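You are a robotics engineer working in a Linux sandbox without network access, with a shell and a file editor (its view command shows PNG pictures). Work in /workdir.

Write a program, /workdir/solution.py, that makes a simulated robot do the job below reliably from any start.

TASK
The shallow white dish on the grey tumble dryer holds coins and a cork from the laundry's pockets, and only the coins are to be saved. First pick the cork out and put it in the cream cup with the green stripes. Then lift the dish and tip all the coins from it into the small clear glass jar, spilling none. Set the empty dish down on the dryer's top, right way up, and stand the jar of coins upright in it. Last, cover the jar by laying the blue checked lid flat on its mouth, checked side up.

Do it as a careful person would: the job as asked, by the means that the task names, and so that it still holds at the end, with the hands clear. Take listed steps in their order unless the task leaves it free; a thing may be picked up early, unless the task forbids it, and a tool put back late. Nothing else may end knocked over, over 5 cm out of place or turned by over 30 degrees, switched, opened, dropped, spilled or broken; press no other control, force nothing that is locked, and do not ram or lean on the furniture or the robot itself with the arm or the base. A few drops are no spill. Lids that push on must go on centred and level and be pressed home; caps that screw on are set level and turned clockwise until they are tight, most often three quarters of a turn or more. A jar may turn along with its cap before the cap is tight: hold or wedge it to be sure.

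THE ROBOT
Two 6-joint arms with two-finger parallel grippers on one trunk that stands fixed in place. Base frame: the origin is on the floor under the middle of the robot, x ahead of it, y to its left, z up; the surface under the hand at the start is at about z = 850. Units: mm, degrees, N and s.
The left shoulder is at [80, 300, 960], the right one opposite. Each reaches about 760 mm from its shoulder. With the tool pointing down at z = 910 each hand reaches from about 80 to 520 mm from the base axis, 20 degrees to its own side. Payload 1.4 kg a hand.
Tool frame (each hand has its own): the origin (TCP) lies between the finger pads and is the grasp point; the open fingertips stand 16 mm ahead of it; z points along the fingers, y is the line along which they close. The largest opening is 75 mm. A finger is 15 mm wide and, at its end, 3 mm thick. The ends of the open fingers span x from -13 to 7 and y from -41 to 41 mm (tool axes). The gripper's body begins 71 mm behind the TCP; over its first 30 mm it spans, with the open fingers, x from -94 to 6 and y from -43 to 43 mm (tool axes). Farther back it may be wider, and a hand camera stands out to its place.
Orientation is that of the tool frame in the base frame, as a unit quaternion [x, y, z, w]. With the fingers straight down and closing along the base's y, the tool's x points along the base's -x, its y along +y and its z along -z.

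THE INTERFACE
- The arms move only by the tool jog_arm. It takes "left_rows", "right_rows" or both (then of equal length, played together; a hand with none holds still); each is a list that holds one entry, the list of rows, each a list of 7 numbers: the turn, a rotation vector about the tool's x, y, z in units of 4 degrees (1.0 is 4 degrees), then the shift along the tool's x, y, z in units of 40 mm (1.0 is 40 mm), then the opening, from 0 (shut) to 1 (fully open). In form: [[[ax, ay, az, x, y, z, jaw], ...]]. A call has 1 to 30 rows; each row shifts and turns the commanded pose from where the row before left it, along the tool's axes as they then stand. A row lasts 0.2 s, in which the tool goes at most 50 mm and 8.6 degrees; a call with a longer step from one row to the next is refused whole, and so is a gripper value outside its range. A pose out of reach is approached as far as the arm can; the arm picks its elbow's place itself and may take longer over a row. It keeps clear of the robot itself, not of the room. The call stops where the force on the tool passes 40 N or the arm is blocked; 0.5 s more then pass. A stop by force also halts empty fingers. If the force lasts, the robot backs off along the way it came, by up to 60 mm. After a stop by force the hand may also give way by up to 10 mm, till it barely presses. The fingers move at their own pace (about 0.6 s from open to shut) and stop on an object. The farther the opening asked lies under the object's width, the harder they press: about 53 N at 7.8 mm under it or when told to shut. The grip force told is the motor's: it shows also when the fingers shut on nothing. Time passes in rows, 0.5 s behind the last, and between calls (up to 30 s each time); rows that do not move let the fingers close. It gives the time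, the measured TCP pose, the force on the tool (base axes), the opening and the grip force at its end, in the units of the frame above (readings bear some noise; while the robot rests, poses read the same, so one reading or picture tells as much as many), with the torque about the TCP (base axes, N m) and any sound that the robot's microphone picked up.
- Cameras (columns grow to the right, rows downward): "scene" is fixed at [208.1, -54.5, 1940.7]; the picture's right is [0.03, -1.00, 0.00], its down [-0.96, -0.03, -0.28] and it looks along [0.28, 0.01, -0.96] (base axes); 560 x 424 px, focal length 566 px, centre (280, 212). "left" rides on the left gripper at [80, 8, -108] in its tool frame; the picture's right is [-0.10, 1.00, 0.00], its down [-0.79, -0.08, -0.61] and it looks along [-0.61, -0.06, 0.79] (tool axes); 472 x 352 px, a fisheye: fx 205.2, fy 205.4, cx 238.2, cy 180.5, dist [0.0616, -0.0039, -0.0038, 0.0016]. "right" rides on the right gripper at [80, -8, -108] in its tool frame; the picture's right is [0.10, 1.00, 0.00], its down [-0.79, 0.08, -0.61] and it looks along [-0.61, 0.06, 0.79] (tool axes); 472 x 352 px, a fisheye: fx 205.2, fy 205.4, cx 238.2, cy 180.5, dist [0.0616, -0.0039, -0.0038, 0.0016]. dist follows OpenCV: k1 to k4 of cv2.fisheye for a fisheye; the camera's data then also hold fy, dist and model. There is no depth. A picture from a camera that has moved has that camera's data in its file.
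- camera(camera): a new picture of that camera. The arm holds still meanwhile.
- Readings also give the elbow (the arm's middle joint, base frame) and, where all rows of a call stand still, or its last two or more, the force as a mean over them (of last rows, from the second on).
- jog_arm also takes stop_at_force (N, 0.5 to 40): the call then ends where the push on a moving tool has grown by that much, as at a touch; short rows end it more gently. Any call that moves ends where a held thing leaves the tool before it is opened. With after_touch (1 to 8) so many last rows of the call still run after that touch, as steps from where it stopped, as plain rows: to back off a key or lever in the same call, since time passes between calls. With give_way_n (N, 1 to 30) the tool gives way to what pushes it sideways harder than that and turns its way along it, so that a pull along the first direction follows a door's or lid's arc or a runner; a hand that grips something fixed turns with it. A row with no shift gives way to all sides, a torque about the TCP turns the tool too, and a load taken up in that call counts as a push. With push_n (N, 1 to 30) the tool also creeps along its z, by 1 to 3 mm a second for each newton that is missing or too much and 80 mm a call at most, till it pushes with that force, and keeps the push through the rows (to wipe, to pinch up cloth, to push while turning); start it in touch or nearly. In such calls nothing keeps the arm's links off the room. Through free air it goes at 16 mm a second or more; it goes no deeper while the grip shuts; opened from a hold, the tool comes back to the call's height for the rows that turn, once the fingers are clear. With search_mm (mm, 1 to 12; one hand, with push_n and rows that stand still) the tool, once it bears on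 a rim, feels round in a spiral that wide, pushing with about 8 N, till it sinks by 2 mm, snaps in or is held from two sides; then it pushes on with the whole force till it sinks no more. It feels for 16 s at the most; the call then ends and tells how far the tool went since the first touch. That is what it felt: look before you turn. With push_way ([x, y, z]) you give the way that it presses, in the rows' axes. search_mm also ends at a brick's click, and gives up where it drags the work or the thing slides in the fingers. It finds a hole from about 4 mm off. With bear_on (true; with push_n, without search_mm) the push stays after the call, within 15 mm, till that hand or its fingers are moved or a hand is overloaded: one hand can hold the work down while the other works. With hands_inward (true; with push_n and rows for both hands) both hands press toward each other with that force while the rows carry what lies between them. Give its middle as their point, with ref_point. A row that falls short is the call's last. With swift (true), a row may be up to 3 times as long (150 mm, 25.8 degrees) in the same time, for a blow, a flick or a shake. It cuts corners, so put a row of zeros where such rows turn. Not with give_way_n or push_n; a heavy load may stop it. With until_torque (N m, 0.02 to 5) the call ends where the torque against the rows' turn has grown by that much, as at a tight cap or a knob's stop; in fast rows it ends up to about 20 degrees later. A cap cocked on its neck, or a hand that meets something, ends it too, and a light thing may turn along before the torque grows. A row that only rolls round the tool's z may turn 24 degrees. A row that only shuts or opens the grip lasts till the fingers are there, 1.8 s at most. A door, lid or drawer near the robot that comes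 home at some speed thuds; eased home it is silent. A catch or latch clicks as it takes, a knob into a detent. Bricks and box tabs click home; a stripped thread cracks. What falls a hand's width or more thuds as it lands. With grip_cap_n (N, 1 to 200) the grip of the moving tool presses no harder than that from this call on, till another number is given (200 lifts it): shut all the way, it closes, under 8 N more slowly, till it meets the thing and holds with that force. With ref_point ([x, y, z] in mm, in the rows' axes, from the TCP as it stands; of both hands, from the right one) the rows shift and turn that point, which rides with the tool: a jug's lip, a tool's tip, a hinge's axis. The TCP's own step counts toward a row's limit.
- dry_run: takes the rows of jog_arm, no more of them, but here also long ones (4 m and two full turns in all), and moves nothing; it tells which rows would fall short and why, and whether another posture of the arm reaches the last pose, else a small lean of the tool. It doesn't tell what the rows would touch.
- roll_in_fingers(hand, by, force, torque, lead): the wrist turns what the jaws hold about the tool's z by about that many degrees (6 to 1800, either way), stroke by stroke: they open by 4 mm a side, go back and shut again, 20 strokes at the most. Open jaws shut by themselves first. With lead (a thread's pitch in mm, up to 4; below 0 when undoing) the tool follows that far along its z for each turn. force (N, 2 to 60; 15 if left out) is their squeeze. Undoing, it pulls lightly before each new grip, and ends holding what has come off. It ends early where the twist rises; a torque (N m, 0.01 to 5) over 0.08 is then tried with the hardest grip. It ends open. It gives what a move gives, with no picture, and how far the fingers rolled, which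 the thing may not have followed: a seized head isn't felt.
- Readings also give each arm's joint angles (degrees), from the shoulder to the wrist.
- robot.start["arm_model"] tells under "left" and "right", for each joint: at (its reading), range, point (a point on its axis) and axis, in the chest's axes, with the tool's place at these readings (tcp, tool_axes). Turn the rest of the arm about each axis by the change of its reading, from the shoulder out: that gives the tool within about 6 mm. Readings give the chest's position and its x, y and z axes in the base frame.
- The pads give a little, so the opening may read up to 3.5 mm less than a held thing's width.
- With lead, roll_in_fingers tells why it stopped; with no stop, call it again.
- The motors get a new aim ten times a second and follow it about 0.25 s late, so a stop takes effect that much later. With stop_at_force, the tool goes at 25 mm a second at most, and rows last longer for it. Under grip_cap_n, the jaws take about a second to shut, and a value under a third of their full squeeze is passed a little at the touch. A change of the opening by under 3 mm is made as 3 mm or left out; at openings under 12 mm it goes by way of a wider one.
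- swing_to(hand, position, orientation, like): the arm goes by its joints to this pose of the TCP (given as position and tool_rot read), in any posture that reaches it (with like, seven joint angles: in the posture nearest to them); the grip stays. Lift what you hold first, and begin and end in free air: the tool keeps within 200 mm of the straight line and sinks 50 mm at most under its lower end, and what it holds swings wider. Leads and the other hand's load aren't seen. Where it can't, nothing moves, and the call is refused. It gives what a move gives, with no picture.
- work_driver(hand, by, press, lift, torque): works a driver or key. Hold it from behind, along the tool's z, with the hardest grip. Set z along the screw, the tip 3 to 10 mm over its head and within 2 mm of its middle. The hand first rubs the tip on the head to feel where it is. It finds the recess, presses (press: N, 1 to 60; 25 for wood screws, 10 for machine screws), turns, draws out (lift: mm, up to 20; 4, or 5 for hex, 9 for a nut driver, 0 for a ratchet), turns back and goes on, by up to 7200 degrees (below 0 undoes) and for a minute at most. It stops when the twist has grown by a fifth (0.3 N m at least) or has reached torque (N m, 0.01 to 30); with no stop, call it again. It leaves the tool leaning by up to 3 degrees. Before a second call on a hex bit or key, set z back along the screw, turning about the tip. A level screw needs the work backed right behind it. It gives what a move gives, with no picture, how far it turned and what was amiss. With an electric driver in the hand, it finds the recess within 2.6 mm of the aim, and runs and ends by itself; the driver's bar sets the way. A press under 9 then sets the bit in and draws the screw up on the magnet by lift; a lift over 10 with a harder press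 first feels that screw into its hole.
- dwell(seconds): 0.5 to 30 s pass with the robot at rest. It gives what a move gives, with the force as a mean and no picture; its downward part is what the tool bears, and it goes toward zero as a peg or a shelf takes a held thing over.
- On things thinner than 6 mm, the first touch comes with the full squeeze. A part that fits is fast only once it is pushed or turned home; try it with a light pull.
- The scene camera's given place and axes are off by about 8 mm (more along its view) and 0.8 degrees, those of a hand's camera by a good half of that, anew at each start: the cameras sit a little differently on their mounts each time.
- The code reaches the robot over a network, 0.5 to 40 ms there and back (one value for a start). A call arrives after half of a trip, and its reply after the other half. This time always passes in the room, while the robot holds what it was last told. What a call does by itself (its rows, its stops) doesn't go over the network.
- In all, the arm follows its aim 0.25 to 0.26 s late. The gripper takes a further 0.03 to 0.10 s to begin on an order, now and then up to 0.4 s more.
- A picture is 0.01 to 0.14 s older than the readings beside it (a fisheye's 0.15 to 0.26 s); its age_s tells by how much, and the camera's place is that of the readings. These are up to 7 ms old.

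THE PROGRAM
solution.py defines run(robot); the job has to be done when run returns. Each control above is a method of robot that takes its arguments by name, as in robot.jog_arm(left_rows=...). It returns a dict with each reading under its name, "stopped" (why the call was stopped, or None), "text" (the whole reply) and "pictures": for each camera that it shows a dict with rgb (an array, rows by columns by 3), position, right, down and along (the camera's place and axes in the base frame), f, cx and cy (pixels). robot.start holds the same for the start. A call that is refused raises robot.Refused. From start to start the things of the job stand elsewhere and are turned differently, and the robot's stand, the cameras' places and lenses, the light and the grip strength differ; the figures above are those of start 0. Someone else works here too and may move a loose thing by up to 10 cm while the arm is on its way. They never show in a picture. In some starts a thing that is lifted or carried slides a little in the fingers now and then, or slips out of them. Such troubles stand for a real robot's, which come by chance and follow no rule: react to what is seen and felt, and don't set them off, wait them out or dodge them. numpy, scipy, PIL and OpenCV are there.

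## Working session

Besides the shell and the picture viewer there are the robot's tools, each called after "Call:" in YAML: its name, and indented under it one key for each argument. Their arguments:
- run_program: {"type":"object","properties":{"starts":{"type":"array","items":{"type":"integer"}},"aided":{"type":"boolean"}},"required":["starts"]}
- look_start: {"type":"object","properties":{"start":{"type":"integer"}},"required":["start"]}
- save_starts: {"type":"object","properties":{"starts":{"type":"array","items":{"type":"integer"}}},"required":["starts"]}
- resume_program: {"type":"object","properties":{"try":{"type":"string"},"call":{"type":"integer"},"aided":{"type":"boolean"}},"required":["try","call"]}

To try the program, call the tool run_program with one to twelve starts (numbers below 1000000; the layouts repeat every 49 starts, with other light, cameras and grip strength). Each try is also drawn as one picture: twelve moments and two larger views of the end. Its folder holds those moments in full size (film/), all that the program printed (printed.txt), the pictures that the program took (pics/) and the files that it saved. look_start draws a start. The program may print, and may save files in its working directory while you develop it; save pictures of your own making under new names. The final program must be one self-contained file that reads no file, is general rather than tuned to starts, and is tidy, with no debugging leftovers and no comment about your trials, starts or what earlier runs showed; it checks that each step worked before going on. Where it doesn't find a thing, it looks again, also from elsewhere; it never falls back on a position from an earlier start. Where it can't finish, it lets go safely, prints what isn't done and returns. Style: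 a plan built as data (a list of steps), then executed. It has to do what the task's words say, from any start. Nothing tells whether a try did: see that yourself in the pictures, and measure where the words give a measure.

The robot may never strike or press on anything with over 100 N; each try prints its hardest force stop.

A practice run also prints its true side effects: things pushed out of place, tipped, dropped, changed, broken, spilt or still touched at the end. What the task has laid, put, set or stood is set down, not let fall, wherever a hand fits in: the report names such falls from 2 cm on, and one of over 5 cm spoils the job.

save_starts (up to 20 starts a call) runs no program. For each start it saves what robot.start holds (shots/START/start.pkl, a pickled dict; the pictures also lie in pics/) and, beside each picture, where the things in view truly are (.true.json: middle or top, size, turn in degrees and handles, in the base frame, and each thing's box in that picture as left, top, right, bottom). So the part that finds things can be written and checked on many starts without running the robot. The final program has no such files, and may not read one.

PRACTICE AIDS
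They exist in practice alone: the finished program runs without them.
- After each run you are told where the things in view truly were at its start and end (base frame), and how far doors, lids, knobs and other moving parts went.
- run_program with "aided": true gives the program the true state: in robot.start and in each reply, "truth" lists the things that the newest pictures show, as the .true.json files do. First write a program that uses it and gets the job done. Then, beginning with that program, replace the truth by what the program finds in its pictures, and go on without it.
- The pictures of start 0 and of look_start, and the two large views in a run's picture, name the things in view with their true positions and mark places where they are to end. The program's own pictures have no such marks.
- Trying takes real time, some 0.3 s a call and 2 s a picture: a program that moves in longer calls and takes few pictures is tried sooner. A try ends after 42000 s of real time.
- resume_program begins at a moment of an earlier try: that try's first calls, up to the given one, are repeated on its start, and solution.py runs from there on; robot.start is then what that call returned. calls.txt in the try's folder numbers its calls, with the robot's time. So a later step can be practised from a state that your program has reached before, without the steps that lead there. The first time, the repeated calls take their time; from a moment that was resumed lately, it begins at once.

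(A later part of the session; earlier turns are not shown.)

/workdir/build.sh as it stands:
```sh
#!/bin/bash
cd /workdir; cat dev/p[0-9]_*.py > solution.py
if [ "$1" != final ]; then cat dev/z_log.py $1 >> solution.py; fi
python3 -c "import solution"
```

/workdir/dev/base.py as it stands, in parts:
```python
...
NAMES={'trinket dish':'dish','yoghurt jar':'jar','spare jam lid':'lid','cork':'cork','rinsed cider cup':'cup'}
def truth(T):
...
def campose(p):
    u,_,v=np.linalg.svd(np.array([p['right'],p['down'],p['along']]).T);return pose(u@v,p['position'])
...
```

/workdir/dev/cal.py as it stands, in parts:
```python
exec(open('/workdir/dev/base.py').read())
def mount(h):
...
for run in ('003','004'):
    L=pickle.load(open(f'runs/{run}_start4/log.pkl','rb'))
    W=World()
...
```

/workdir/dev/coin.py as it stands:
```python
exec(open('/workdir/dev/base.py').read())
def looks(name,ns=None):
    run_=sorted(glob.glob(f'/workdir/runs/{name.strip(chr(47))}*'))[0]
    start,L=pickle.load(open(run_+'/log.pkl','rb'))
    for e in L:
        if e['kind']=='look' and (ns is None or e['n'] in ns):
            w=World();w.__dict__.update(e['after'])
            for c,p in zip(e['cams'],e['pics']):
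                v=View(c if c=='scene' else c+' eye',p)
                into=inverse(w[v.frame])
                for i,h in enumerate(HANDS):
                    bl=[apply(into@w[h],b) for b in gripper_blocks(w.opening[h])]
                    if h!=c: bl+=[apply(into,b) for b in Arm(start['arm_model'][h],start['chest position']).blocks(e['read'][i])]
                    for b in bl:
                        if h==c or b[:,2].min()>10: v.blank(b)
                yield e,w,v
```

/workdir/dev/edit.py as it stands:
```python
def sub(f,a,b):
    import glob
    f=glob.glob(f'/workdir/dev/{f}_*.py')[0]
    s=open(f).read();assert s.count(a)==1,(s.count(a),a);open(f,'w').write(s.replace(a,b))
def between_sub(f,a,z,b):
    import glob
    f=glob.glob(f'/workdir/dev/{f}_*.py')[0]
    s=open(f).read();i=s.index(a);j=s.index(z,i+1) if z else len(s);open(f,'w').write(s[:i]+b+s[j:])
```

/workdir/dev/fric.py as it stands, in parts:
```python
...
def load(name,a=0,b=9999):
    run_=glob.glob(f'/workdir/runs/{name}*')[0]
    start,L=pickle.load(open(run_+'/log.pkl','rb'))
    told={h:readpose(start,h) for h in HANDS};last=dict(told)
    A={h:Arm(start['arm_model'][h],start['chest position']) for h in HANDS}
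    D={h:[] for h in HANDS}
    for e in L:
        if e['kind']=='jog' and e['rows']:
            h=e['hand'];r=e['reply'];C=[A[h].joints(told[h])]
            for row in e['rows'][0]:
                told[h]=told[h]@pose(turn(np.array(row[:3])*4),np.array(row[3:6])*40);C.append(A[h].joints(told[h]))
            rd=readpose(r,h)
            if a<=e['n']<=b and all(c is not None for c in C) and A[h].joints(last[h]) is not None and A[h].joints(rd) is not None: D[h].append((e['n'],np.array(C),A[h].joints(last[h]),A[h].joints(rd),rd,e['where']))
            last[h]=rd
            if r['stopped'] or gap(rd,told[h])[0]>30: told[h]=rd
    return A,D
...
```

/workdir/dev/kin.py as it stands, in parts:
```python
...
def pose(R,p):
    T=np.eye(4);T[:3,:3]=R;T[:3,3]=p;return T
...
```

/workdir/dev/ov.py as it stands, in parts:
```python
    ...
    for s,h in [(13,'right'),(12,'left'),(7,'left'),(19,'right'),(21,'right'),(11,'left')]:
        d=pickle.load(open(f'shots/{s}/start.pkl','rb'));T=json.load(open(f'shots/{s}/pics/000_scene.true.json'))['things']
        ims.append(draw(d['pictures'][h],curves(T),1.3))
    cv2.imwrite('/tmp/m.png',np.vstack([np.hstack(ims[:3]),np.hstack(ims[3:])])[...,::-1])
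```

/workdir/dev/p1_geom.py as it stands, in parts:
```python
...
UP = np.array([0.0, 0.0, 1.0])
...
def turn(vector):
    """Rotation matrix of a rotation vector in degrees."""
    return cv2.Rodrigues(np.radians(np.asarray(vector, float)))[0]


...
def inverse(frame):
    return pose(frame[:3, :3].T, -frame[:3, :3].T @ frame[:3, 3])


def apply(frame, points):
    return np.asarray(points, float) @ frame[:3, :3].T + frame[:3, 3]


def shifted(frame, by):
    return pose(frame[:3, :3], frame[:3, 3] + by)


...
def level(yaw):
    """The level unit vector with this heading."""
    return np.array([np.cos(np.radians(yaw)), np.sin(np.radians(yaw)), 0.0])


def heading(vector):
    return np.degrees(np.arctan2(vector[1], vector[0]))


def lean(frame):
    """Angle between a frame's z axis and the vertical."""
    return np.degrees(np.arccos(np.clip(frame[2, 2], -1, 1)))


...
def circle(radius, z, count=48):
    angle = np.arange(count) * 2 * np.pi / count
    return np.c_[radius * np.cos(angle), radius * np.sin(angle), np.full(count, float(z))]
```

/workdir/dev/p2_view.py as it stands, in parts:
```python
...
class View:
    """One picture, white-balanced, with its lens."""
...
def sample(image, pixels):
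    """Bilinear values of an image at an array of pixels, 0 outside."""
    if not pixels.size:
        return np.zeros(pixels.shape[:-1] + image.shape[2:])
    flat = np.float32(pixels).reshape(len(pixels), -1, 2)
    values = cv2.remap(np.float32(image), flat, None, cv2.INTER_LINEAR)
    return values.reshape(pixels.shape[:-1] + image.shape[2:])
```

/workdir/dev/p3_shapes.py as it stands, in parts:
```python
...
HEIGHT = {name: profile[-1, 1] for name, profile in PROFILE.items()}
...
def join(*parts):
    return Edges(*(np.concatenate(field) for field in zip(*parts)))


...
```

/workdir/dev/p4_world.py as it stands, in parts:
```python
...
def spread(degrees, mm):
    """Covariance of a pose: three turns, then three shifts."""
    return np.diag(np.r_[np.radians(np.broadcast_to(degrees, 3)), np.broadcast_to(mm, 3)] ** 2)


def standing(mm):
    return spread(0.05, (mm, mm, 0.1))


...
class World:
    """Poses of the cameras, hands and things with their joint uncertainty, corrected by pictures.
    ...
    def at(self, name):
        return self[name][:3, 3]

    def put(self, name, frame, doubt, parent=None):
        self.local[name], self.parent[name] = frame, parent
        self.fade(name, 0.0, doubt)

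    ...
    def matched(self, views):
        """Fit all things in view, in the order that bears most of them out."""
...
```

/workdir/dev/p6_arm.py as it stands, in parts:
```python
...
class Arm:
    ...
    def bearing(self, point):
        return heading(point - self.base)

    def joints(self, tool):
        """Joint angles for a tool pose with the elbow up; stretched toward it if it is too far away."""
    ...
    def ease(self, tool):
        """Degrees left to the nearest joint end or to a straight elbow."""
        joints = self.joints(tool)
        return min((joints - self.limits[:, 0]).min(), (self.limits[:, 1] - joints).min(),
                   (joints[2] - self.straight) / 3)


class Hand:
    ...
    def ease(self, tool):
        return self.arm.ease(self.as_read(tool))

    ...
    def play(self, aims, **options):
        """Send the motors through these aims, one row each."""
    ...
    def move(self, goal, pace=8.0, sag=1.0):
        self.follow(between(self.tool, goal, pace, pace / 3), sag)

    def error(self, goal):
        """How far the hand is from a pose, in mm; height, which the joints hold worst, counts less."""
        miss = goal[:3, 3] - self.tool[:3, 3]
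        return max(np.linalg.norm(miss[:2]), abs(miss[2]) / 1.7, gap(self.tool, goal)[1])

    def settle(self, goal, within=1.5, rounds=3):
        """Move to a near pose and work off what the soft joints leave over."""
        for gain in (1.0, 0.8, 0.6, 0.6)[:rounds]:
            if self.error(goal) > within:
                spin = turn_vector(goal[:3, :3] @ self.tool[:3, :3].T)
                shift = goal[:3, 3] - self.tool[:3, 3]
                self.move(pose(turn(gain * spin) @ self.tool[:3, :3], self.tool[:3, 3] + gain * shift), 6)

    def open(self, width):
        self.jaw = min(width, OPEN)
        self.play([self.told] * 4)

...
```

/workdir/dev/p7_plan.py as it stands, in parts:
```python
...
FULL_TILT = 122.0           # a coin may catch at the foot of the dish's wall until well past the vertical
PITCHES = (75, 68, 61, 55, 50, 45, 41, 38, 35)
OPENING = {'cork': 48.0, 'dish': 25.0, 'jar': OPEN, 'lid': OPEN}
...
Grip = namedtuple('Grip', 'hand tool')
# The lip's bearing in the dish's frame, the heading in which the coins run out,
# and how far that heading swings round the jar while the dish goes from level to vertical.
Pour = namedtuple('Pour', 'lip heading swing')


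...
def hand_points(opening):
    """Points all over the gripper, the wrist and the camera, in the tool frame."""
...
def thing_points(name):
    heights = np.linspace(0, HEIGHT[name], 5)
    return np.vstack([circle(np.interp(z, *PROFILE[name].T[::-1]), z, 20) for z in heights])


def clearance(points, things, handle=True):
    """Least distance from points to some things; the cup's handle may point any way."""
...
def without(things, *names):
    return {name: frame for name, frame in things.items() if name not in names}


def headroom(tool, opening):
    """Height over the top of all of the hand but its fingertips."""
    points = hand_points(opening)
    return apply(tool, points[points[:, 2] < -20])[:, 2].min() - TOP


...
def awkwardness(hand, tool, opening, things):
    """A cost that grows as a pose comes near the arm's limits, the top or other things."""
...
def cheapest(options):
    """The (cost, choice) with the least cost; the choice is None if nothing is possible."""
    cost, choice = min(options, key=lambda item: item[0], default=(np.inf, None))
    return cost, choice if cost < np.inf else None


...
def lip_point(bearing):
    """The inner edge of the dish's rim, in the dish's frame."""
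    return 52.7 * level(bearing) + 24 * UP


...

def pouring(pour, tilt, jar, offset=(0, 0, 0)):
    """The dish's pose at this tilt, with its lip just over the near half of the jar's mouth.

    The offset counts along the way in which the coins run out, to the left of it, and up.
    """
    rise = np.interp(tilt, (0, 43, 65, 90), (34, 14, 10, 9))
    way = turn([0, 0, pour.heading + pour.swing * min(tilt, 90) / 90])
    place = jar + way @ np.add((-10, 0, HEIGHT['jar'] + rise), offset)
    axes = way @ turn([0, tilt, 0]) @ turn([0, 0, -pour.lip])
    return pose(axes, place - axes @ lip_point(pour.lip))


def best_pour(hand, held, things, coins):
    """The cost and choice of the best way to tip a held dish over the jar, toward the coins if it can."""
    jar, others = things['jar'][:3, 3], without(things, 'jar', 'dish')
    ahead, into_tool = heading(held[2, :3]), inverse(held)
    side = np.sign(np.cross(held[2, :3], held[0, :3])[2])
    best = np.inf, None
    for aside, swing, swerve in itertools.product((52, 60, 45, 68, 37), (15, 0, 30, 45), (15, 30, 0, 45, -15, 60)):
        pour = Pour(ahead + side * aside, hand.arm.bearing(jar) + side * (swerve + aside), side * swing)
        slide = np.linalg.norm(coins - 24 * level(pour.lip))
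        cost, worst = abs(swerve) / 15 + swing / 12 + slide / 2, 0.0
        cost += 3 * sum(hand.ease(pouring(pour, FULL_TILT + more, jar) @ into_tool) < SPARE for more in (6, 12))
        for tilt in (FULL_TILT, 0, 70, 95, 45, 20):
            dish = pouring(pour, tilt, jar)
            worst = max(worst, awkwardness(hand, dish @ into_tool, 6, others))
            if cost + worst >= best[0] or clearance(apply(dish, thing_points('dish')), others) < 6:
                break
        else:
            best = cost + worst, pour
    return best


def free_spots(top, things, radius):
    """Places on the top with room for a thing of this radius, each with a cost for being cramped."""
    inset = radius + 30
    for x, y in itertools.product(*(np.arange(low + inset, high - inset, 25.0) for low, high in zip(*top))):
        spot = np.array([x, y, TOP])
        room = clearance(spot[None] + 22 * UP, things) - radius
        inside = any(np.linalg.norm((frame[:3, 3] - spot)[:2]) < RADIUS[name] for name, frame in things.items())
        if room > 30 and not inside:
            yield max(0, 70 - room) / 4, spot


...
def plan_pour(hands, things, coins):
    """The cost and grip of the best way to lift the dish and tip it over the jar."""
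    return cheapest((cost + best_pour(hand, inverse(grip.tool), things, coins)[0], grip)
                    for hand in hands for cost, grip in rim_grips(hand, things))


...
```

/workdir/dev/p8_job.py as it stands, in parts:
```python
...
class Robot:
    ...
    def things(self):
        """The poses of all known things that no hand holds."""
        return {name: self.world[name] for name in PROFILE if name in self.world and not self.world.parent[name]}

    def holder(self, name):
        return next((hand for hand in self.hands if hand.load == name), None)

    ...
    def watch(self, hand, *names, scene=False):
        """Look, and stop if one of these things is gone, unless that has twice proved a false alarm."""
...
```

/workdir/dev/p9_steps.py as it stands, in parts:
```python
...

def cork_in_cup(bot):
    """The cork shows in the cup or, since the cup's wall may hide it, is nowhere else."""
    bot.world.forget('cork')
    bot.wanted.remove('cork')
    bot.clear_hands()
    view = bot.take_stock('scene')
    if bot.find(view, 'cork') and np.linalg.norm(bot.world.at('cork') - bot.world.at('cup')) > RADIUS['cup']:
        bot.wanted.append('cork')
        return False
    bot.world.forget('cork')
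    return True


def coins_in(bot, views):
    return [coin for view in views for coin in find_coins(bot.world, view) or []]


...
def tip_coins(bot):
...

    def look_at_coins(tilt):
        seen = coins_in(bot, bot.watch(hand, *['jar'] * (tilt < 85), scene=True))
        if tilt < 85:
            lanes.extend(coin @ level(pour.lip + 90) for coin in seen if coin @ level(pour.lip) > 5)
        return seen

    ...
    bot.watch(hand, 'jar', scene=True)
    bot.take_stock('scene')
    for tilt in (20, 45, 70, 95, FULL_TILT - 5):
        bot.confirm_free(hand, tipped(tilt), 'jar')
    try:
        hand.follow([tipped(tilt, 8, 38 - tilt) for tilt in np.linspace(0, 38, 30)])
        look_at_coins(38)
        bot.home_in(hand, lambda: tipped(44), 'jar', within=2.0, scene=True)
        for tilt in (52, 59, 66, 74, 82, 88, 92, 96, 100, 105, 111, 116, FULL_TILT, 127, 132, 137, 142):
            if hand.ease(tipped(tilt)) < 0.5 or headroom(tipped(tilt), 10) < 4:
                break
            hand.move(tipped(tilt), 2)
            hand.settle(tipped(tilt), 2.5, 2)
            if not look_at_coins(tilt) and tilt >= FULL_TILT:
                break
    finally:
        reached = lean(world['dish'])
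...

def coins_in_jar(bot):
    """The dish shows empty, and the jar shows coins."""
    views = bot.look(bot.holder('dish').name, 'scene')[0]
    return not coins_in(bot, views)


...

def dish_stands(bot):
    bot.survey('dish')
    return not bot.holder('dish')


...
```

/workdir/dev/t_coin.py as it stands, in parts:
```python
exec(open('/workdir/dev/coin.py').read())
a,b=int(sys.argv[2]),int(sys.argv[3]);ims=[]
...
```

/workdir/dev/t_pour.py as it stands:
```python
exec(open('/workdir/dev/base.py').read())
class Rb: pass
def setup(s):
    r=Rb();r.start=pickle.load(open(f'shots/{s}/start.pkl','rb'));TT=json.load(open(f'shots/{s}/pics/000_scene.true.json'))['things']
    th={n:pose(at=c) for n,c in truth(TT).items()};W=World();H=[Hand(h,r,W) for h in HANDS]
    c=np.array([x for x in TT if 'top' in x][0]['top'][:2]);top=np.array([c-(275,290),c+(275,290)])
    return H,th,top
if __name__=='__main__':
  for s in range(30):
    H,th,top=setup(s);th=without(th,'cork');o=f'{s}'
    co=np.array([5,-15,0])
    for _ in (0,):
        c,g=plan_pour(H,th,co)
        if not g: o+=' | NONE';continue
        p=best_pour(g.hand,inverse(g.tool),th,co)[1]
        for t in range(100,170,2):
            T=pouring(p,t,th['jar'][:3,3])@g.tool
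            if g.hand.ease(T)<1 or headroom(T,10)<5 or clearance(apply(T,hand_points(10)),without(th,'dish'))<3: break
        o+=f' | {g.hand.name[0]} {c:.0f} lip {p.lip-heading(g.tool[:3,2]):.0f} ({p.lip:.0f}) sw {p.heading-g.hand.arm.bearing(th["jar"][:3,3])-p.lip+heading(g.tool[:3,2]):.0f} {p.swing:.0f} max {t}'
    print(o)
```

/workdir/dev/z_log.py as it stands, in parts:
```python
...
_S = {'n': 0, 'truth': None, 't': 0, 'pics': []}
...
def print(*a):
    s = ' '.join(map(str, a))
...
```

View /tmp/m.png

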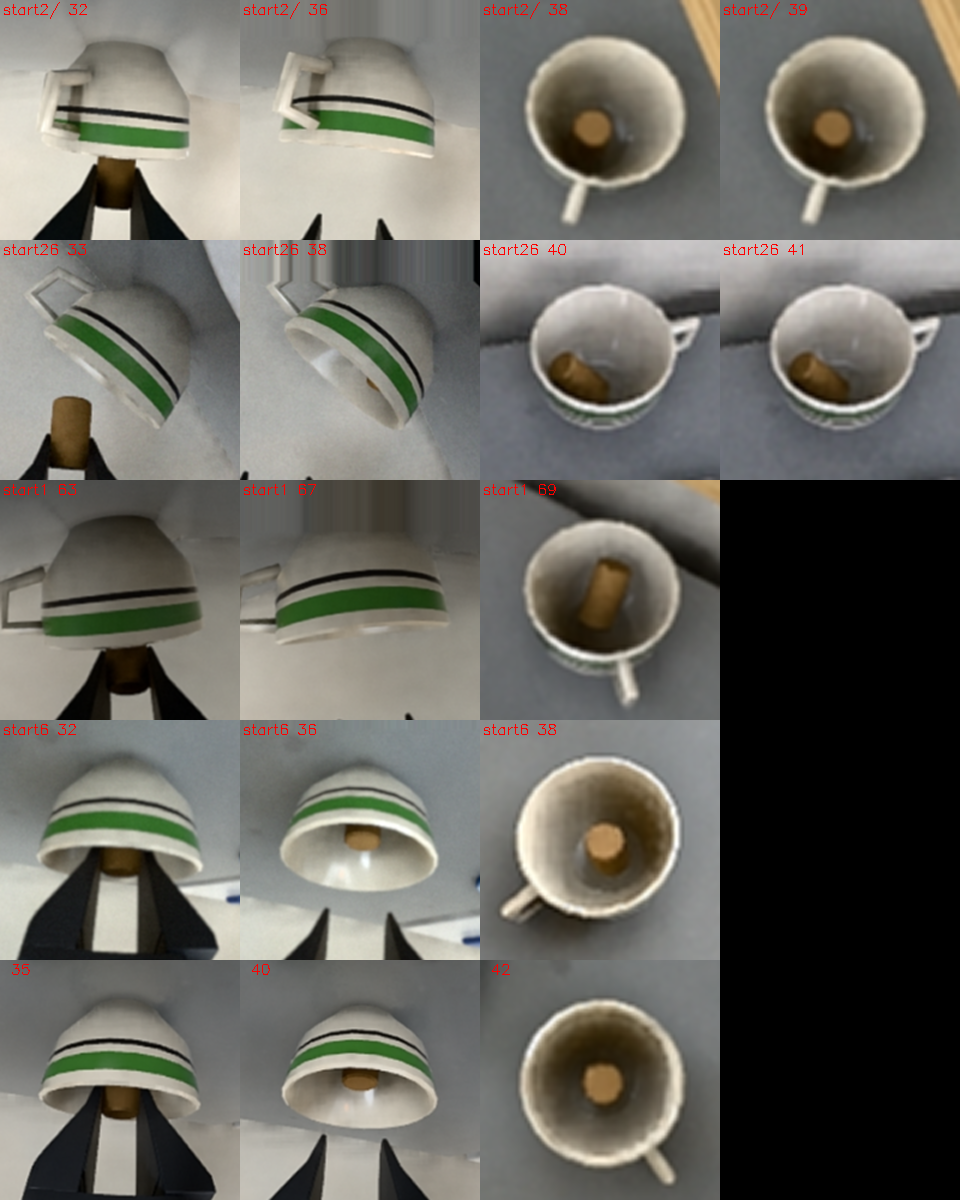

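```bash
cd /workdir && cat > /tmp/t.py <<'E'
exec(open('/workdir/dev/coin.py').read())
def share(w,v,name,radius,height,k):
    pixels = w.pixels(v, name, np.vstack([circle(each, height, 2 * each) for each in range(2, radius, 3)]))
    red, green, blue = sample(v.rgb, pixels).T
    return round(float(np.mean((red > 0.3) & (blue < 0.6 * red) & (green<k*red)& (sample(v.clear, pixels) > 0.5))),3)
KS=(.82,.79,.76)
for r in ('013_start2/','013_start26','013_start1','013_start6','009'):
    for e,w,v in looks(r):
        if 'cork_in_cup' in e['where']: print(r,'cup',[share(w,v,'cup',42,56,k) for k in KS])
        if v.frame=='scene' and ('cork_in_cup' in e['where']) or 'dish_stands' in e['where'] or 'coins_in_jar' in e['where']: print('   ',e['where'],v.frame,'jar',[share(w,v,'jar',22,6,k) for k in (1,.82)])
o=[]
for s in range(30):
    d=pickle.load(open(f'shots/{s}/start.pkl','rb'));TT=json.load(open(f'shots/{s}/pics/000_scene.true.json'))['things'];T=truth(TT)
    p=d['pictures']['scene'];v=View('scene',p);W=World();W.put('scene',campose(p),spread(.6,(6,6,12)))
    for n in T: W.put(n,pose(at=T[n]),standing(1))
    W=W.matched([v])[0]
    o.append((s,[share(W,v,'cup',42,56,k) for k in KS],share(W,v,'jar',22,6,1)))
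print([x for x in o if max(x[1])>0 or x[2]])
E
python3 /tmp/t.py
```

```text
013_start2/ cup [0.151, 0.123, 0.101]
    cork_in_cup>take_stock scene jar [0.0, 0.0]
013_start26 cup [0.169, 0.159, 0.143]
    cork_in_cup>take_stock scene jar [0.0, 0.0]
013_start1 cup [0.259, 0.229, 0.191]
    cork_in_cup>take_stock scene jar [0.0, 0.0]
    coins_in_jar right eye jar [0.526, 0.481]
    coins_in_jar scene jar [0.409, 0.409]
    dish_stands>survey>take_stock scene jar [0.403, 0.396]
013_start6 cup [0.282, 0.223, 0.13]
    cork_in_cup>take_stock scene jar [0.0, 0.0]
    coins_in_jar right eye jar [0.383, 0.325]
    coins_in_jar scene jar [0.162, 0.162]
    dish_stands>survey>take_stock scene jar [0.156, 0.156]
009 cup [0.309, 0.269, 0.183]
    cork_in_cup>take_stock scene jar [0.0, 0.0]
    coins_in_jar right eye jar [0.221, 0.208]
    coins_in_jar scene jar [0.221, 0.201]
    dish_stands>survey>take_stock scene jar [0.273, 0.234]
[(2, [0.002, 0.0, 0.0], 0.0), (9, [0.002, 0.0, 0.0], 0.0), (14, [0.002, 0.0, 0.0], 0.0), (22, [0.005, 0.0, 0.0], 0.0), (27, [0.103, 0.005, 0.0], 0.0), (28, [0.045, 0.0, 0.0], 0.0), (29, [0.022, 0.0, 0.0], 0.0)]
```

```bash
cd /workdir && cat > dev/pour.py <<'E'
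exec(open('/workdir/dev/base.py').read())
# true coin places relative to the jar, along / across the run-out, per look of the pour
for name in sys.argv[1:]:
  for run_ in sorted(glob.glob(f'/workdir/runs/{name}*')):
    start,L=pickle.load(open(run_+'/log.pkl','rb'));o=[];last=None;err=[]
    for e in L:
        if e['kind']=='look' and 'look_at_coins' in e['where'] and e['truth']:
            w=World();w.__dict__.update(e['after']);R=turn([0,0,heading(w['dish'][:3,2])])
            T={NAMES.get(t['name']):np.array(t['centre']) for t in e['truth'] if 'centre' in t}
            if 'jar' not in T or 'dish' not in T: continue
            mouth=T['jar']+34*UP;d=pose(w['dish'][:3,:3],T['dish']-w['dish'][:3,2]*12)
            lip=R.T@(apply(d,lip_point(heading(d[:3,:3].T@-UP)))-mouth);err.append([lean(d),*lip])
            C=[R.T@(t['centre']-mouth) for t in e['truth'] if t['name']=='coin'];C=sorted(int(c[1]) for c in C if c[2]>0)
            if last is None or len(C)!=len(last) or np.abs(np.subtract(C,last)).max(initial=0)>3: o.append(f'{lean(d):.0f}:{C}');last=C
    if err:
        err=np.array(err);err=err[err[:,0]>55]
        print(run_.split('/')[-1],' '.join(o),'| lip along',err[:,1].min().round(),err[:,1].max().round(),'across',err[:,2].min().round(),err[:,2].max().round(),'up',err[:,3].min().round(),err[:,3].max().round(),'end',err[-1,0].round())
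E
python3 dev/pour.py 009 013; grep -h "stack>stand" runs/013_start6/trace.txt | cut -c1-220
```

```text
009_start4 37:[-14, -12, 4] 52:[-8, -7, 9] 68:[-8, 10] 94:[2] 114:[8] 121:[] | lip along -21.0 -12.0 across -1.0 16.0 up 4.0 11.0 end 121.0
013_start1 39:[-13, -9, 2] 52:[-10, 5] 82:[7] 92:[0] 132:[] | lip along -14.0 -9.0 across -2.0 2.0 up 6.0 14.0 end 132.0
013_start6 37:[-11, -2, 0] 52:[-10, 0] 88:[-1] 105:[] | lip along -13.0 -11.0 across -3.0 4.0 up 5.0 13.0 end 122.0
#139 180.8s stack>stand>put_down r:dish0.94 s:dish1.00 r:cup0.78 s:cup1.00 r:lid1.00 s:lid1.00 r:jar0.50 | dp [-2.1  8.  -0.3] dr [-0.9 -0.5  0.5] w 50.6 dish[ 0  7 -1] jar[ 0  6 -1]t1/1 lid[-1  7  0]
#140 180.8s stack>stand>put_down>take_stock s:dish1.00 s:cup1.00 s:lid1.00 dish[ 0  7 -1] jar[ 0  7 -1]t1/1 lid[-1  7  0]
#142 183.3s stack>stand>put_down>home_in r:dish1.00 r:cup0.75 r:lid1.00 r:jar0.49 | dp [-2.   8.1  0.4] dr [-1.  -0.6  0.4] w 50.6 dish[ 0  7 -1] jar[ 1  6 -2]t2/1 lid[-1  7  0]
#144 185.4s stack>stand>put_down r:dish0.98 r:lid1.00 r:jar0.56 | dp [-1.5  7.5  0.3] dr [-1.  -0.7  0.5] w 50.6 dish[0 7 0] jar[ 1  7 -4]t0/3 lid[-1  7 -1]
#148 190.2s stack>stand>put_down r:dish1.00 r:cup0.81 r:jar0.80 | dp [-1.   8.9  0.4] dr [-0.8 -0.4  0.5] w 74.6 dish[1 8 0] jar[2 7 0] lid[-1  7 -1]
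#168 217.1s stack>stand>put_down l:dish1.00 s:dish1.00 l:cup1.00 s:cup1.00 l:lid0.91 l:jar0.88 s:jar0.90 | dp [ 1.6  6.3 -4.7] dr [-3.7 -0.1  3.4] w 63.7 dish[1 8 0] jar[1 7 0] lid[ 2  7 -2]t0/0
#169 217.1s stack>stand>put_down>take_stock s:dish1.00 s:cup1.00 s:jar1.00 dish[1 8 0] jar[1 7 0] lid[ 2  7 -2]t0/0
#171 219.3s stack>stand>put_down>home_in l:dish1.00 l:cup0.98 l:lid0.95 l:jar0.98 | dp [ 1.7  6.1 -4.9] dr [-3.8 -0.1  3.4] w 63.7 dish[1 8 0] jar[1 7 0] lid[ 2  7 -2]t0/0
#173 221.3s stack>stand>put_down l:dish0.98 l:cup1.00 l:lid0.90 l:jar0.72 | dp [ 1.9  5.9 -5. ] dr [-3.8 -0.1  3.5] w 63.7 dish[1 8 0] jar[1 8 0] lid[ 2  7 -2]t0/0
#178 227.0s stack>stand>put_down l:dish1.00 l:cup0.98 l:lid0.96 l:jar0.77 | dp [ 1.6  5.5 -3.2] dr [-3.6 -0.3  3.4] w 74.8 dish[1 8 0] jar[1 8 0] lid[ 2  7 -1]
```

```bash
cd /workdir && cat > /tmp/body.py <<'E'
def body(bot):
    world=bot.world;hand=bot.holder('dish')
    d=world['dish'];head=heading(d[:3,2]);lip=heading(d[:3,:3].T@-UP)
    def tipped(tilt,spin): return pouring(Pour(lip+spin,head,0),tilt,world.at('jar'))@inverse(world.local['dish'])
    for tilt,spin in ((106,0),(88,0),(78,0),(78,11),(78,18),(88,18),(96,18),(102,18),(110,18),(78,18),(78,30),(88,30),(96,30),(102,30),(110,30)):
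        g=tipped(tilt,spin)
        hand.move(g,2);hand.settle(g,2.5,2)
        c=coins_in(bot,bot.watch(hand));R=world['dish'][:3,:3]
        D=[t for t in _S['truth'] if t['name']=='trinket dish'][0]
        C=[t for t in _S['truth'] if t['name']=='coin' and t['centre'][2]>900]
        print(tilt,spin,round(heading(R.T@-UP)),D['tilt'],[(np.round(R.T@np.subtract(t['centre'],D['centre'])+(0,0,12)).tolist(),t['tilt'],t['yaw']) for t in C])
        if not C: break
    print([t for t in _S['truth'] if t['name']=='coin'][0])
E
python3 dev/resume.py 009 103 /tmp/body.py
```

```text
(no output)
```

Call:
resume_program:
  try: "009_start4"
  call: 103
  aided: true

```text
start 4: the program ran to its end; ended at 192 s after 32 calls; force stops 0; side effects: dish of keys tipped; dish of keys is still touched; picture: runs/014_start4/film.png
truly, at the start (base frame, mm): cork middle [529.0, -152.0, 878.0], turned -90.0 degrees; rinsed cider cup middle [655.0, -72.0, 879.0], turned 17.0 degrees; trinket dish middle [517.0, -170.0, 862.0], turned -90.0 degrees; yoghurt jar middle [478.0, -25.0, 884.0], turned 180.0 degrees; coin middle [511.0, -184.0, 863.0], turned -170.0 degrees; coin middle [533.0, -186.0, 861.0], turned -51.0 degrees; tumble dryer top top [635.0, 0.0, 850.0], turned -90.0 degrees; spare jam lid middle [502.0, 118.0, 855.0], turned 35.0 degrees; tumble dryer start button middle [344.0, -255.0, 760.0], slid to -0.0 (shut 0.0, open 2.0); washing machine start button middle [354.0, 395.0, 760.0], slid to -0.0 (shut 0.0, open 2.0); tumble dryer water tank middle [418.0, 188.0, 768.0], slid to 0.0 (shut 0.0, open 200.0); tumble dryer power button middle [344.0, -150.0, 760.0], slid to -0.0 (shut 0.0, open 2.0); washing machine power button middle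 [354.0, 500.0, 760.0], slid to -0.0 (shut 0.0, open 2.0); tumble dryer program dial middle [336.0, 5.0, 776.0], turned to 0.0 degrees (shut 0.0, open 315.0); washing machine program dial middle [346.0, 655.0, 776.0], turned to 0.0 degrees (shut 0.0, open 315.0); guest towel middle [620.0, 650.0, 861.0], its own corners [[404.0, 776.0, 853.0], [405.0, 768.0, 859.0], [402.0, 763.0, 864.0], [420.0, 770.0, 870.0]], 26% lying open
truly, at the end (base frame, mm): cork middle [645.0, -75.0, 874.0], turned -128.0 degrees; rinsed cider cup middle [655.0, -72.0, 879.0], turned 17.0 degrees; trinket dish middle [473.0, -22.0, 979.0], turned -162.0 degrees; yoghurt jar middle [478.0, -25.0, 884.0], turned -180.0 degrees; coin middle [472.0, -23.0, 855.0], turned 128.0 degrees; coin middle [462.0, -17.0, 958.0], turned 93.0 degrees; coin middle [483.0, -33.0, 857.0], turned 97.0 degrees; tumble dryer top top [635.0, 0.0, 850.0], turned -90.0 degrees; spare jam lid middle [502.0, 118.0, 855.0], turned 35.0 degrees; washing machine power button middle [354.0, 500.0, 760.0], slid to -0.0 (shut 0.0, open 2.0); washing machine start button middle [354.0, 395.0, 760.0], slid to -0.0 (shut 0.0, open 2.0); washing machine program dial middle [346.0, 655.0, 776.0], turned to 0.0 degrees (shut 0.0, open 315.0); tumble dryer program dial middle [336.0, 5.0, 776.0], turned to 0.0 degrees (shut 0.0, open 315.0); tumble dryer water tank middle [418.0, 188.0, 768.0], slid to 0.0 (shut 0.0, open 200.0); guest towel middle [620.0, 650.0, 861.0], its own corners [[404.0, 776.0, 853.0], [405.0, 768.0, 859.0], [402.0, 763.0, 864.0], [420.0, 770.0, 870.0]], 26% lying open; washing machine soap drawer middle [437.0, 836.0, 770.0], slid to 0.0 (shut 0.0, open 200.0)
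truly, parts that move: tumble dryer start button slides from 0 (shut) to 2 (open) mm: -0 at the start, -0 to -0 on the way, -0 at the end; washing machine start button slides from 0 (shut) to 2 (open) mm: -0 at the start, -0 to -0 on the way, -0 at the end; tumble dryer water tank slides from 0 (shut) to 200 (open) mm: 0 at the start, 0 to 0 on the way, 0 at the end; tumble dryer power button slides from 0 (shut) to 2 (open) mm: -0 at the start, -0 to -0 on the way, -0 at the end; washing machine power button slides from 0 (shut) to 2 (open) mm: -0 at the start, -0 to -0 on the way, -0 at the end; tumble dryer program dial turns from 0 (shut) to 315 (open) degrees: 0 at the start, 0 to 0 on the way, 0 at the end; washing machine program dial turns from 0 (shut) to 315 (open) degrees: 0 at the start, 0 to 0 on the way, 0 at the end; washing machine soap drawer slides from 0 (shut) to 200 (open) mm: 0 at the start, 0 to 0 on the way, 0 at the end
106 0 -65 105 [([13.0, -22.0, 12.0], 114, 50.0)]
88 0 -64 86 [([12.0, -21.0, 11.0], 95, 36.0)]
78 0 -65 77 [([14.0, -21.0, 9.0], 77, 22.0)]
78 11 -54 77 [([14.0, -21.0, 10.0], 77, 18.0)]
78 18 -47 77 [([14.0, -21.0, 10.0], 77, 14.0)]
88 18 -47 87 [([14.0, -21.0, 10.0], 87, 29.0)]
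96 18 -47 95 [([14.0, -20.0, 9.0], 95, 41.0)]
102 18 -48 102 [([14.0, -21.0, 10.0], 102, 52.0)]
110 18 -48 110 [([14.0, -20.0, 9.0], 111, 63.0)]
78 18 -46 77 [([14.0, -22.0, 9.0], 77, 14.0)]
78 30 -35 78 [([14.0, -21.0, 10.0], 78, 4.0)]
88 30 -35 87 [([14.0, -20.0, 10.0], 87, 26.0)]
96 30 -35 95 [([14.0, -21.0, 10.0], 95, 48.0)]
102 30 -36 101 [([14.0, -21.0, 10.0], 103, 65.0)]
110 30 -33 109 [([16.0, -18.0, 9.0], 113, 93.0)]
{'name': 'coin', 'centre': [472.0, -23.0, 855.0], 'size': [24.0, 24.0, 2.0], 'yaw': 128.0, 'tilt': 0, 'foot_top_z': [854.0, 856.0]}
```

```bash
cd /workdir && cat > /tmp/body.py <<'E'
def body(bot):
    world=bot.world;hand=bot.holder('dish')
    d=world['dish'];head=heading(d[:3,2]);lip=heading(d[:3,:3].T@-UP)
    def tipped(tilt,spin): return pouring(Pour(lip+spin,head,0),tilt,world.at('jar'))@inverse(world.local['dish'])
    print([(t['size'],t['centre'][2]) for t in bot.robot.dwell(seconds=.5).get('truth',[]) if t['name']=='coin'])
    for tilt,way,amp in ((106,0,4),(106,90,4),(106,0,8),(106,90,8),(106,0,14),(111,0,4),(111,0,8),(116,0,4),(116,0,8),(122,0,4),(122,0,8)):
        g=tipped(tilt,0)
        hand.move(g,2);hand.settle(g,2.5,2)
        t0=hand.told;v=amp*level(head+way)
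        hand.play([shifted(t0,k*v) for k in (1,-1)*6+(0,)])
        c=coins_in(bot,bot.watch(hand));R=world['dish'][:3,:3]
        D=[t for t in _S['truth'] if t['name']=='trinket dish'][0]
        C=[t for t in _S['truth'] if t['name']=='coin' and t['centre'][2]>900]
        print(tilt,way,amp,D['tilt'],round(hand.error(g),1),[(np.round(R.T@np.subtract(t['centre'],D['centre'])+(0,0,12)).tolist(),t['tilt']) for t in C])
        if not C: break
    print([(t['size'],t['centre']) for t in _S['truth'] if t['name']=='coin'])
E
grep look_at_coins runs/013_start1/trace.txt | sed 's/ .*dish\[/ [/' | cut -c1-40 | tr '\n' ' '; N=$(grep look_at_coins runs/013_start1/trace.txt | grep -E 't10[4-6]/' | head -1 | cut -d' ' -f1 | tr -d '#'); echo; echo $N; python3 dev/resume.py 013_start1 $N /tmp/body.py
```

```text
#94 [ -7 -11   1]t39/39 jar[ -7 -12  -1] #101 [ -6 -10  -1]t52/52 jar[ -6 -11  -1 #104 [ -7 -12  -1]t59/59 jar[ -6 -11  -1 #108 [ -5 -11  -1]t66/66 jar[ -6 -11  -1 #111 [ -5 -11   0]t74/74 jar[ -6 -12  -1 #114 [ -4 -11   1]t82/83 jar[ -6 -12  -1 #117 [ -6 -13  -1]t89/89 jar[ -6 -12  -1 #120 [ -6 -13  -1]t92/92 jar[ -6 -12  -1 #123 [ -5 -14  -1]t97/97 jar[ -6 -12  -1 #126 [ -5 -13  -1]t100/100 jar[ -5 -12   #129 [ -6 -13  -1]t106/106 jar[ -6 -12   #132 [ -6 -14  -2]t111/112 jar[ -6 -12   #135 [ -6 -13  -2]t117/117 jar[ -6 -12   #138 [ -6 -13  -2]t122/122 jar[ -6 -12   #141 [ -6 -13  -1]t127/127 jar[ -6 -12   #144 [ -6 -13  -1]t132/132 jar[ -6 -12   
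129
```

Call:
resume_program:
  try: "013_start1"
  call: 129
  aided: true

```text
start 1: the program ran to its end; ended at 240 s after 35 calls; force stops 0; side effects: dish of keys tipped; dish of keys is still touched; picture: runs/015_start1/film.png
truly, at the start (base frame, mm): cork middle [692.0, -152.0, 878.0], turned -90.0 degrees; rinsed cider cup middle [792.0, 71.0, 879.0], turned -134.0 degrees; trinket dish middle [680.0, -170.0, 862.0], turned -90.0 degrees; yoghurt jar middle [610.0, 66.0, 884.0], turned -80.0 degrees; coin middle [674.0, -184.0, 863.0], turned -170.0 degrees; coin middle [696.0, -186.0, 861.0], turned -51.0 degrees; tumble dryer top top [585.0, 0.0, 850.0], turned -90.0 degrees; spare jam lid middle [718.0, 240.0, 855.0], turned 116.0 degrees; tumble dryer water tank middle [368.0, 188.0, 768.0], slid to 0.0 (shut 0.0, open 200.0); tumble dryer program dial middle [286.0, 5.0, 776.0], turned to 0.0 degrees (shut 0.0, open 315.0); guest towel middle [570.0, 650.0, 861.0], its own corners [[354.0, 776.0, 853.0], [355.0, 768.0, 859.0], [352.0, 763.0, 864.0], [370.0, 770.0, 870.0]], 26% lying open
truly, at the end (base frame, mm): cork middle [814.0, 84.0, 876.0], turned -100.0 degrees; rinsed cider cup middle [792.0, 71.0, 879.0], turned -134.0 degrees; trinket dish middle [614.0, 64.0, 974.0], turned -177.0 degrees; yoghurt jar middle [610.0, 66.0, 884.0], turned -80.0 degrees; coin middle [606.0, 57.0, 855.0], turned 5.0 degrees; coin middle [602.0, 74.0, 954.0], turned 77.0 degrees; coin middle [607.0, 73.0, 857.0], turned -126.0 degrees; tumble dryer top top [585.0, 0.0, 850.0], turned -90.0 degrees; spare jam lid middle [718.0, 240.0, 855.0], turned 116.0 degrees; guest towel middle [570.0, 650.0, 861.0], its own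 corners [[354.0, 776.0, 853.0], [355.0, 768.0, 859.0], [352.0, 763.0, 864.0], [370.0, 770.0, 870.0]], 26% lying open; tumble dryer water tank middle [368.0, 188.0, 768.0], slid to 0.0 (shut 0.0, open 200.0); tumble dryer program dial middle [286.0, 5.0, 776.0], turned to 0.0 degrees (shut 0.0, open 315.0); clothes peg middle [718.0, -62.0, 1330.0], turned -86.0 degrees; clothes peg middle [752.0, -62.0, 1330.0], turned -83.0 degrees; clothes peg middle [720.0, -149.0, 1330.0], turned -87.0 degrees; clothes peg middle [752.0, -150.0, 1330.0], turned -86.0 degrees
truly, parts that move: tumble dryer water tank slides from 0 (shut) to 200 (open) mm: 0 at the start, 0 to 0 on the way, 0 at the end; tumble dryer program dial turns from 0 (shut) to 315 (open) degrees: 0 at the start, 0 to 0 on the way, 0 at the end
[([24.0, 24.0, 2.0], 855.0), ([24.0, 24.0, 2.0], 958.0)]
106 0 4 107 3.5 [([13.0, -22.0, 8.0], 107)]
106 90 4 106 5.6 [([12.0, -22.0, 9.0], 106)]
106 0 8 106 5.2 [([12.0, -22.0, 9.0], 107)]
106 90 8 106 6.7 [([12.0, -22.0, 10.0], 106)]
106 0 14 106 5.0 [([12.0, -22.0, 9.0], 106)]
111 0 4 112 4.2 [([12.0, -22.0, 9.0], 112)]
111 0 8 111 2.2 [([12.0, -22.0, 9.0], 111)]
116 0 4 116 3.6 [([12.0, -22.0, 9.0], 117)]
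116 0 8 116 2.9 [([13.0, -22.0, 10.0], 116)]
122 0 4 120 2.2 [([12.0, -22.0, 9.0], 122)]
122 0 8 122 3.5 [([12.0, -22.0, 10.0], 125)]
[([24.0, 24.0, 2.0], [606.0, 57.0, 855.0]), ([24.0, 24.0, 2.0], [602.0, 74.0, 954.0]), ([24.0, 24.0, 2.0], [607.0, 73.0, 857.0])]
```

```bash
cd /workdir && cat > /tmp/t.py <<'E'
__name__='x'
exec(open('/workdir/dev/t_pour.py').read())
for s in (0,10,2):
    H,th,top=setup(s);th=without(th,'cork');co=np.array([5,-15,0])
    c,g=plan_pour(H,th,co);p0=best_pour(g.hand,inverse(g.tool),th,co)[1];held=inverse(g.tool);jar=th['jar'][:3,3]
    ahead=heading(held[2,:3]);print(s,'chosen lip',p0.lip-ahead,'swerve',p0.heading-g.hand.arm.bearing(jar)-(p0.lip-ahead),p0.swing)
    for t in (0,45,90,122,135): print(t,g.hand.arm.joints(pouring(p0,t,jar)@g.tool).round())
    for lip in (-60,-45,-30,-15,0,15,30,45):
        o=f'{lip:5d} '
        for sw in range(-165,-14,15):
            p=Pour(ahead+lip,g.hand.arm.bearing(jar)+sw+lip,0);ok=[];why=''
            for t in range(100,180,2):
                T=pouring(p,t,jar)@g.tool
                j=g.hand.arm.joints(T);lim=g.hand.arm.limits
                w=str(1+np.argmin(np.minimum(j-lim[:,0],lim[:,1]-j))) if g.hand.ease(T)<1 else 'h' if headroom(T,10)<8 else 'c' if clearance(apply(T,hand_points(10)),without(th,'dish'))<4 else ''
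                if not w: ok.append(t)
                elif ok: why=w;break
            o+=f'{ok[0]:3d}-{ok[-1]:3d}:{why:1s} ' if ok else '    .     '
        print(o)
E
python3 /tmp/t.py
```

```text
0 chosen lip -52.0 swerve -60.0 -0.0
0 [57. 44. 62. 74. 43.  0.]
45 [43. 10. 97. 39. 77. -3.]
90 [ 16.  -9. 127.   5. 124.   8.]
122 [ -1.   5. 148. -60. 151.  46.]
135 [  -5.   26.  150. -106.  152.   74.]
  -60     .         .     100-120:4 100-122:4 100-124:4 100-126:4 100-126:4 100-124:4 100-124:4 100-120:4 100-108:4 
  -45     .     100-130:4 100-132:4 100-132:4 100-132:4 100-132:4 100-132:4 100-130:4 100-122:5 100-100:4     .     
  -30 100-136:4 100-136:4 100-136:4 100-136:4 100-136:4 100-136:4 100-134:4 100-114:4     .         .         .     
  -15 100-138:4 100-138:4 100-138:4 100-138:4 100-138:4 100-124:4     .         .         .         .         .     
    0 100-138:4 100-140:4 100-138:4 100-132:4     .         .         .         .         .         .         .     
   15 100-138:4 100-132:5     .         .         .         .         .         .         .         .         .     
   30 100-114:4     .         .         .         .         .         .         .         .         .         .     
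   45     .         .         .         .         .         .         .         .         .         .         .     
10 chosen lip -52.0 swerve -45.0 -0.0
0 [ 64.  34.  80.  50.  45. -22.]
45 [ 47.  13.  94.  37.  88. -19.]
90 [ 20.   8. 108.  17. 139.  -7.]
122 [  7.  21. 125. -52. 165.  44.]
135 [   4.   42.  122. -110.  164.   91.]
  -60     .         .     100-122:4 100-124:4 100-126:4 100-126:4 100-126:4 100-126:4 100-126:4 100-122:4 100-112:4 
  -45     .     100-130:4 100-132:4 100-132:4 100-134:4 100-134:4 100-134:4 100-132:4 100-126:5 100-100:4     .     
  -30 100-136:4 100-136:4 100-138:4 100-138:4 100-138:4 100-138:4 100-134:4 100-116:4     .         .         .     
  -15 100-138:4 100-140:4 100-140:4 100-140:4 100-138:4 100-128:4     .         .         .         .         .     
    0 100-140:4 100-140:4 100-140:4 100-134:5     .         .         .         .         .         .         .     
   15 100-140:4 100-136:6     .         .         .         .         .         .         .         .         .     
   30     .         .         .         .         .         .         .         .         .         .         .     
   45     .         .         .         .         .         .         .         .         .         .         .     
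2 chosen lip -68.0 swerve -15.0 -15.0
0 [ 45.  43.  68.  26.  67. -67.]
45 [ 33.  41.  59.  33. 103. -39.]
90 [ 18.  37.  81.  -5. 134.  -1.]
122 [ 11.  50.  90. -63. 145.  48.]
135 [ 10.  60.  86. -84. 142.  69.]
  -60     .         .     102-132:4 100-136:4 100-136:4 100-138:4 100-138:4 100-140:4 100-140:4 100-142:4 116-120:5 
  -45 116-136:4 100-140:4 100-142:4 100-142:4 100-144:4 100-144:4 100-146:4 100-148:4 118-136:5     .         .     
  -30 100-146:4 100-146:4 100-146:4 100-148:4 100-150:4 100-150:4 118-148:6     .         .         .         .     
  -15 100-148:4 100-148:4 100-150:4 104-152:4 118-150:6     .         .         .         .         .         .     
    0 100-150:4 104-152:4 116-148:6 136-140:6     .         .         .         .         .         .         .     
   15 112-146:6 130-140:6     .         .         .         .         .         .         .         .         .     
   30     .         .         .         .         .         .         .         .         .         .         .     
   45     .         .         .         .         .         .         .         .         .         .         .     
```

```bash
cd /workdir && cat > /tmp/e.py <<'E'
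exec(open('/workdir/dev/edit.py').read())
sub('p7',"""# The lip's bearing in the dish's frame, the heading in which the coins run out,
# and how far that heading swings round the jar while the dish goes from level to vertical.
Pour = namedtuple('Pour', 'lip heading swing')
""","""# The lip's bearing in the dish's frame, the heading in which the coins run out, how far that heading
# swings round the jar until the dish is vertical, and the side of the hand (1 is left) that the lip is on.
Pour = namedtuple('Pour', 'lip heading swing side')
""")
between_sub('p7','def pouring','def free_spots','''def pouring(pour, tilt, jar, offset=(0, 0, 0)):
    """The dish's pose at this tilt, with its lip just over the near half of the jar's mouth.

    The offset counts along the way in which the coins run out, to the left of it, and up. Beyond the
    full tilt the dish also spins about a coin that is still caught, which lets the wrist go further.
    """
    spin = pour.side * 1.2 * max(0, tilt - FULL_TILT)
    way = turn([0, 0, pour.heading + pour.side * pour.swing * min(tilt, 90) / 90 + 0.7 * spin])
    lip = (np.interp(tilt, (110, 150), (-9, -17)), -SEAT * math.sin(math.radians(spin)),
           HEIGHT['jar'] + np.interp(tilt, (0, 43, 65, 90), (34, 14, 10, 9)))
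    axes = way @ turn([0, tilt, 0]) @ turn([0, 0, spin - pour.lip])
    return pose(axes, jar + way @ np.add(lip, offset) - axes @ lip_point(pour.lip - spin))


def best_pour(hand, held, things, coins):
    """The cost and choice of the best way to tip a held dish over the jar, toward the coins if it can."""
    jar, others = things['jar'][:3, 3], without(things, 'jar', 'dish')
    ahead, into_tool = heading(held[2, :3]), inverse(held)
    side = np.sign(np.cross(held[2, :3], held[0, :3])[2])
    best = np.inf, None
    for aside, swing, swerve in itertools.product((52, 60, 45, 68, 37), (15, 0, 30, 45), (15, 30, 0, 45, -15, 60)):
        pour = Pour(ahead + side * aside, hand.arm.bearing(jar) + side * (swerve + aside), swing, side)
        slide = np.linalg.norm(coins - SEAT * level(pour.lip))
        cost, worst = abs(swerve) / 15 + swing / 12 + slide / 1.5, 0.0
        for tilt in (FULL_TILT, 0, 70, 95, 45, 20):
            dish = pouring(pour, tilt, jar)
            worst = max(worst, awkwardness(hand, dish @ into_tool, 6, others))
            if cost + worst >= best[0] or clearance(apply(dish, thing_points('dish')), others) < 6:
                break
        else:
            beyond = [awkwardness(hand, pouring(pour, tilt, jar) @ into_tool, 6, others) for tilt in TILTS[-6:]]
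            best = cheapest([best, (cost + worst + 3 * np.isinf(np.cumsum(beyond)).sum(), pour)])
    return best


''')
sub('p7',"PITCHES = (","""TILTS = (52, 59, 66, 74, 82, 88, 93, 98, 104, 110, 116, FULL_TILT, 126, 130, 133, 136, 139, 143, 147)
SEAT = 24.0                 # how far from the dish's axis a coin lies when it has slid to the wall
PITCHES = (""")
sub('p9',"for tilt in (52, 59, 66, 74, 82, 88, 92, 96, 100, 105, 111, 116, FULL_TILT, 127, 132, 137, 142):","for tilt in TILTS:")
E
python3 /tmp/e.py; python3 dev/t_pour.py | paste - - | column -t -s$'\t'
```

```text
bash: column: command not found
```

```bash
cd /workdir && python3 dev/t_pour.py | paste - -
```

```text
0 | r 22 lip -45 (-40) sw -60 0 max 138	1 | r 7 lip -68 (-56) sw -15 0 max 152
2 | r 7 lip -68 (-61) sw -15 0 max 154	3 | r 17 lip -45 (-62) sw -45 15 max 146
4 | r 19 lip -52 (-56) sw -45 15 max 142	5 | r 7 lip -68 (-56) sw -15 0 max 152
6 | r 18 lip -52 (-69) sw -45 0 max 142	7 | l 17 lip -37 (-76) sw -60 15 max 142
8 | r 20 lip -52 (-37) sw -45 15 max 142	9 | r 10 lip -60 (-68) sw -30 0 max 150
10 | r 21 lip -45 (-29) sw -45 15 max 140	11 | l 18 lip -37 (-86) sw -60 15 max 140
12 | r 16 lip -60 (-37) sw -30 0 max 146	13 | r 22 lip -45 (-54) sw -60 0 max 138
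14 | l 18 lip -45 (-78) sw -45 15 max 142	15 | l 17 lip -52 (-77) sw -45 0 max 142
16 | r 10 lip -60 (-68) sw -30 0 max 152	17 | l 16 lip -45 (-74) sw -45 30 max 146
18 | r 17 lip -52 (-57) sw -45 0 max 142	19 | r 21 lip -52 (-61) sw -60 0 max 138
20 | r 16 lip -45 (-51) sw -45 15 max 146	21 | r 22 lip -45 (-54) sw -60 0 max 138
22 | r 16 lip -45 (-51) sw -45 15 max 146	23 | l 14 lip -60 (-70) sw -30 15 max 146
24 | l 15 lip -45 (-69) sw -45 15 max 146	25 | r 20 lip -45 (-57) sw -45 30 max 142
26 | r 21 lip -60 (-28) sw -30 0 max 142	27 | r 12 lip -68 (-66) sw 0 30 max 160
28 | r 18 lip -52 (-64) sw -45 15 max 142	29 | r 15 lip -45 (-62) sw -45 15 max 146
```

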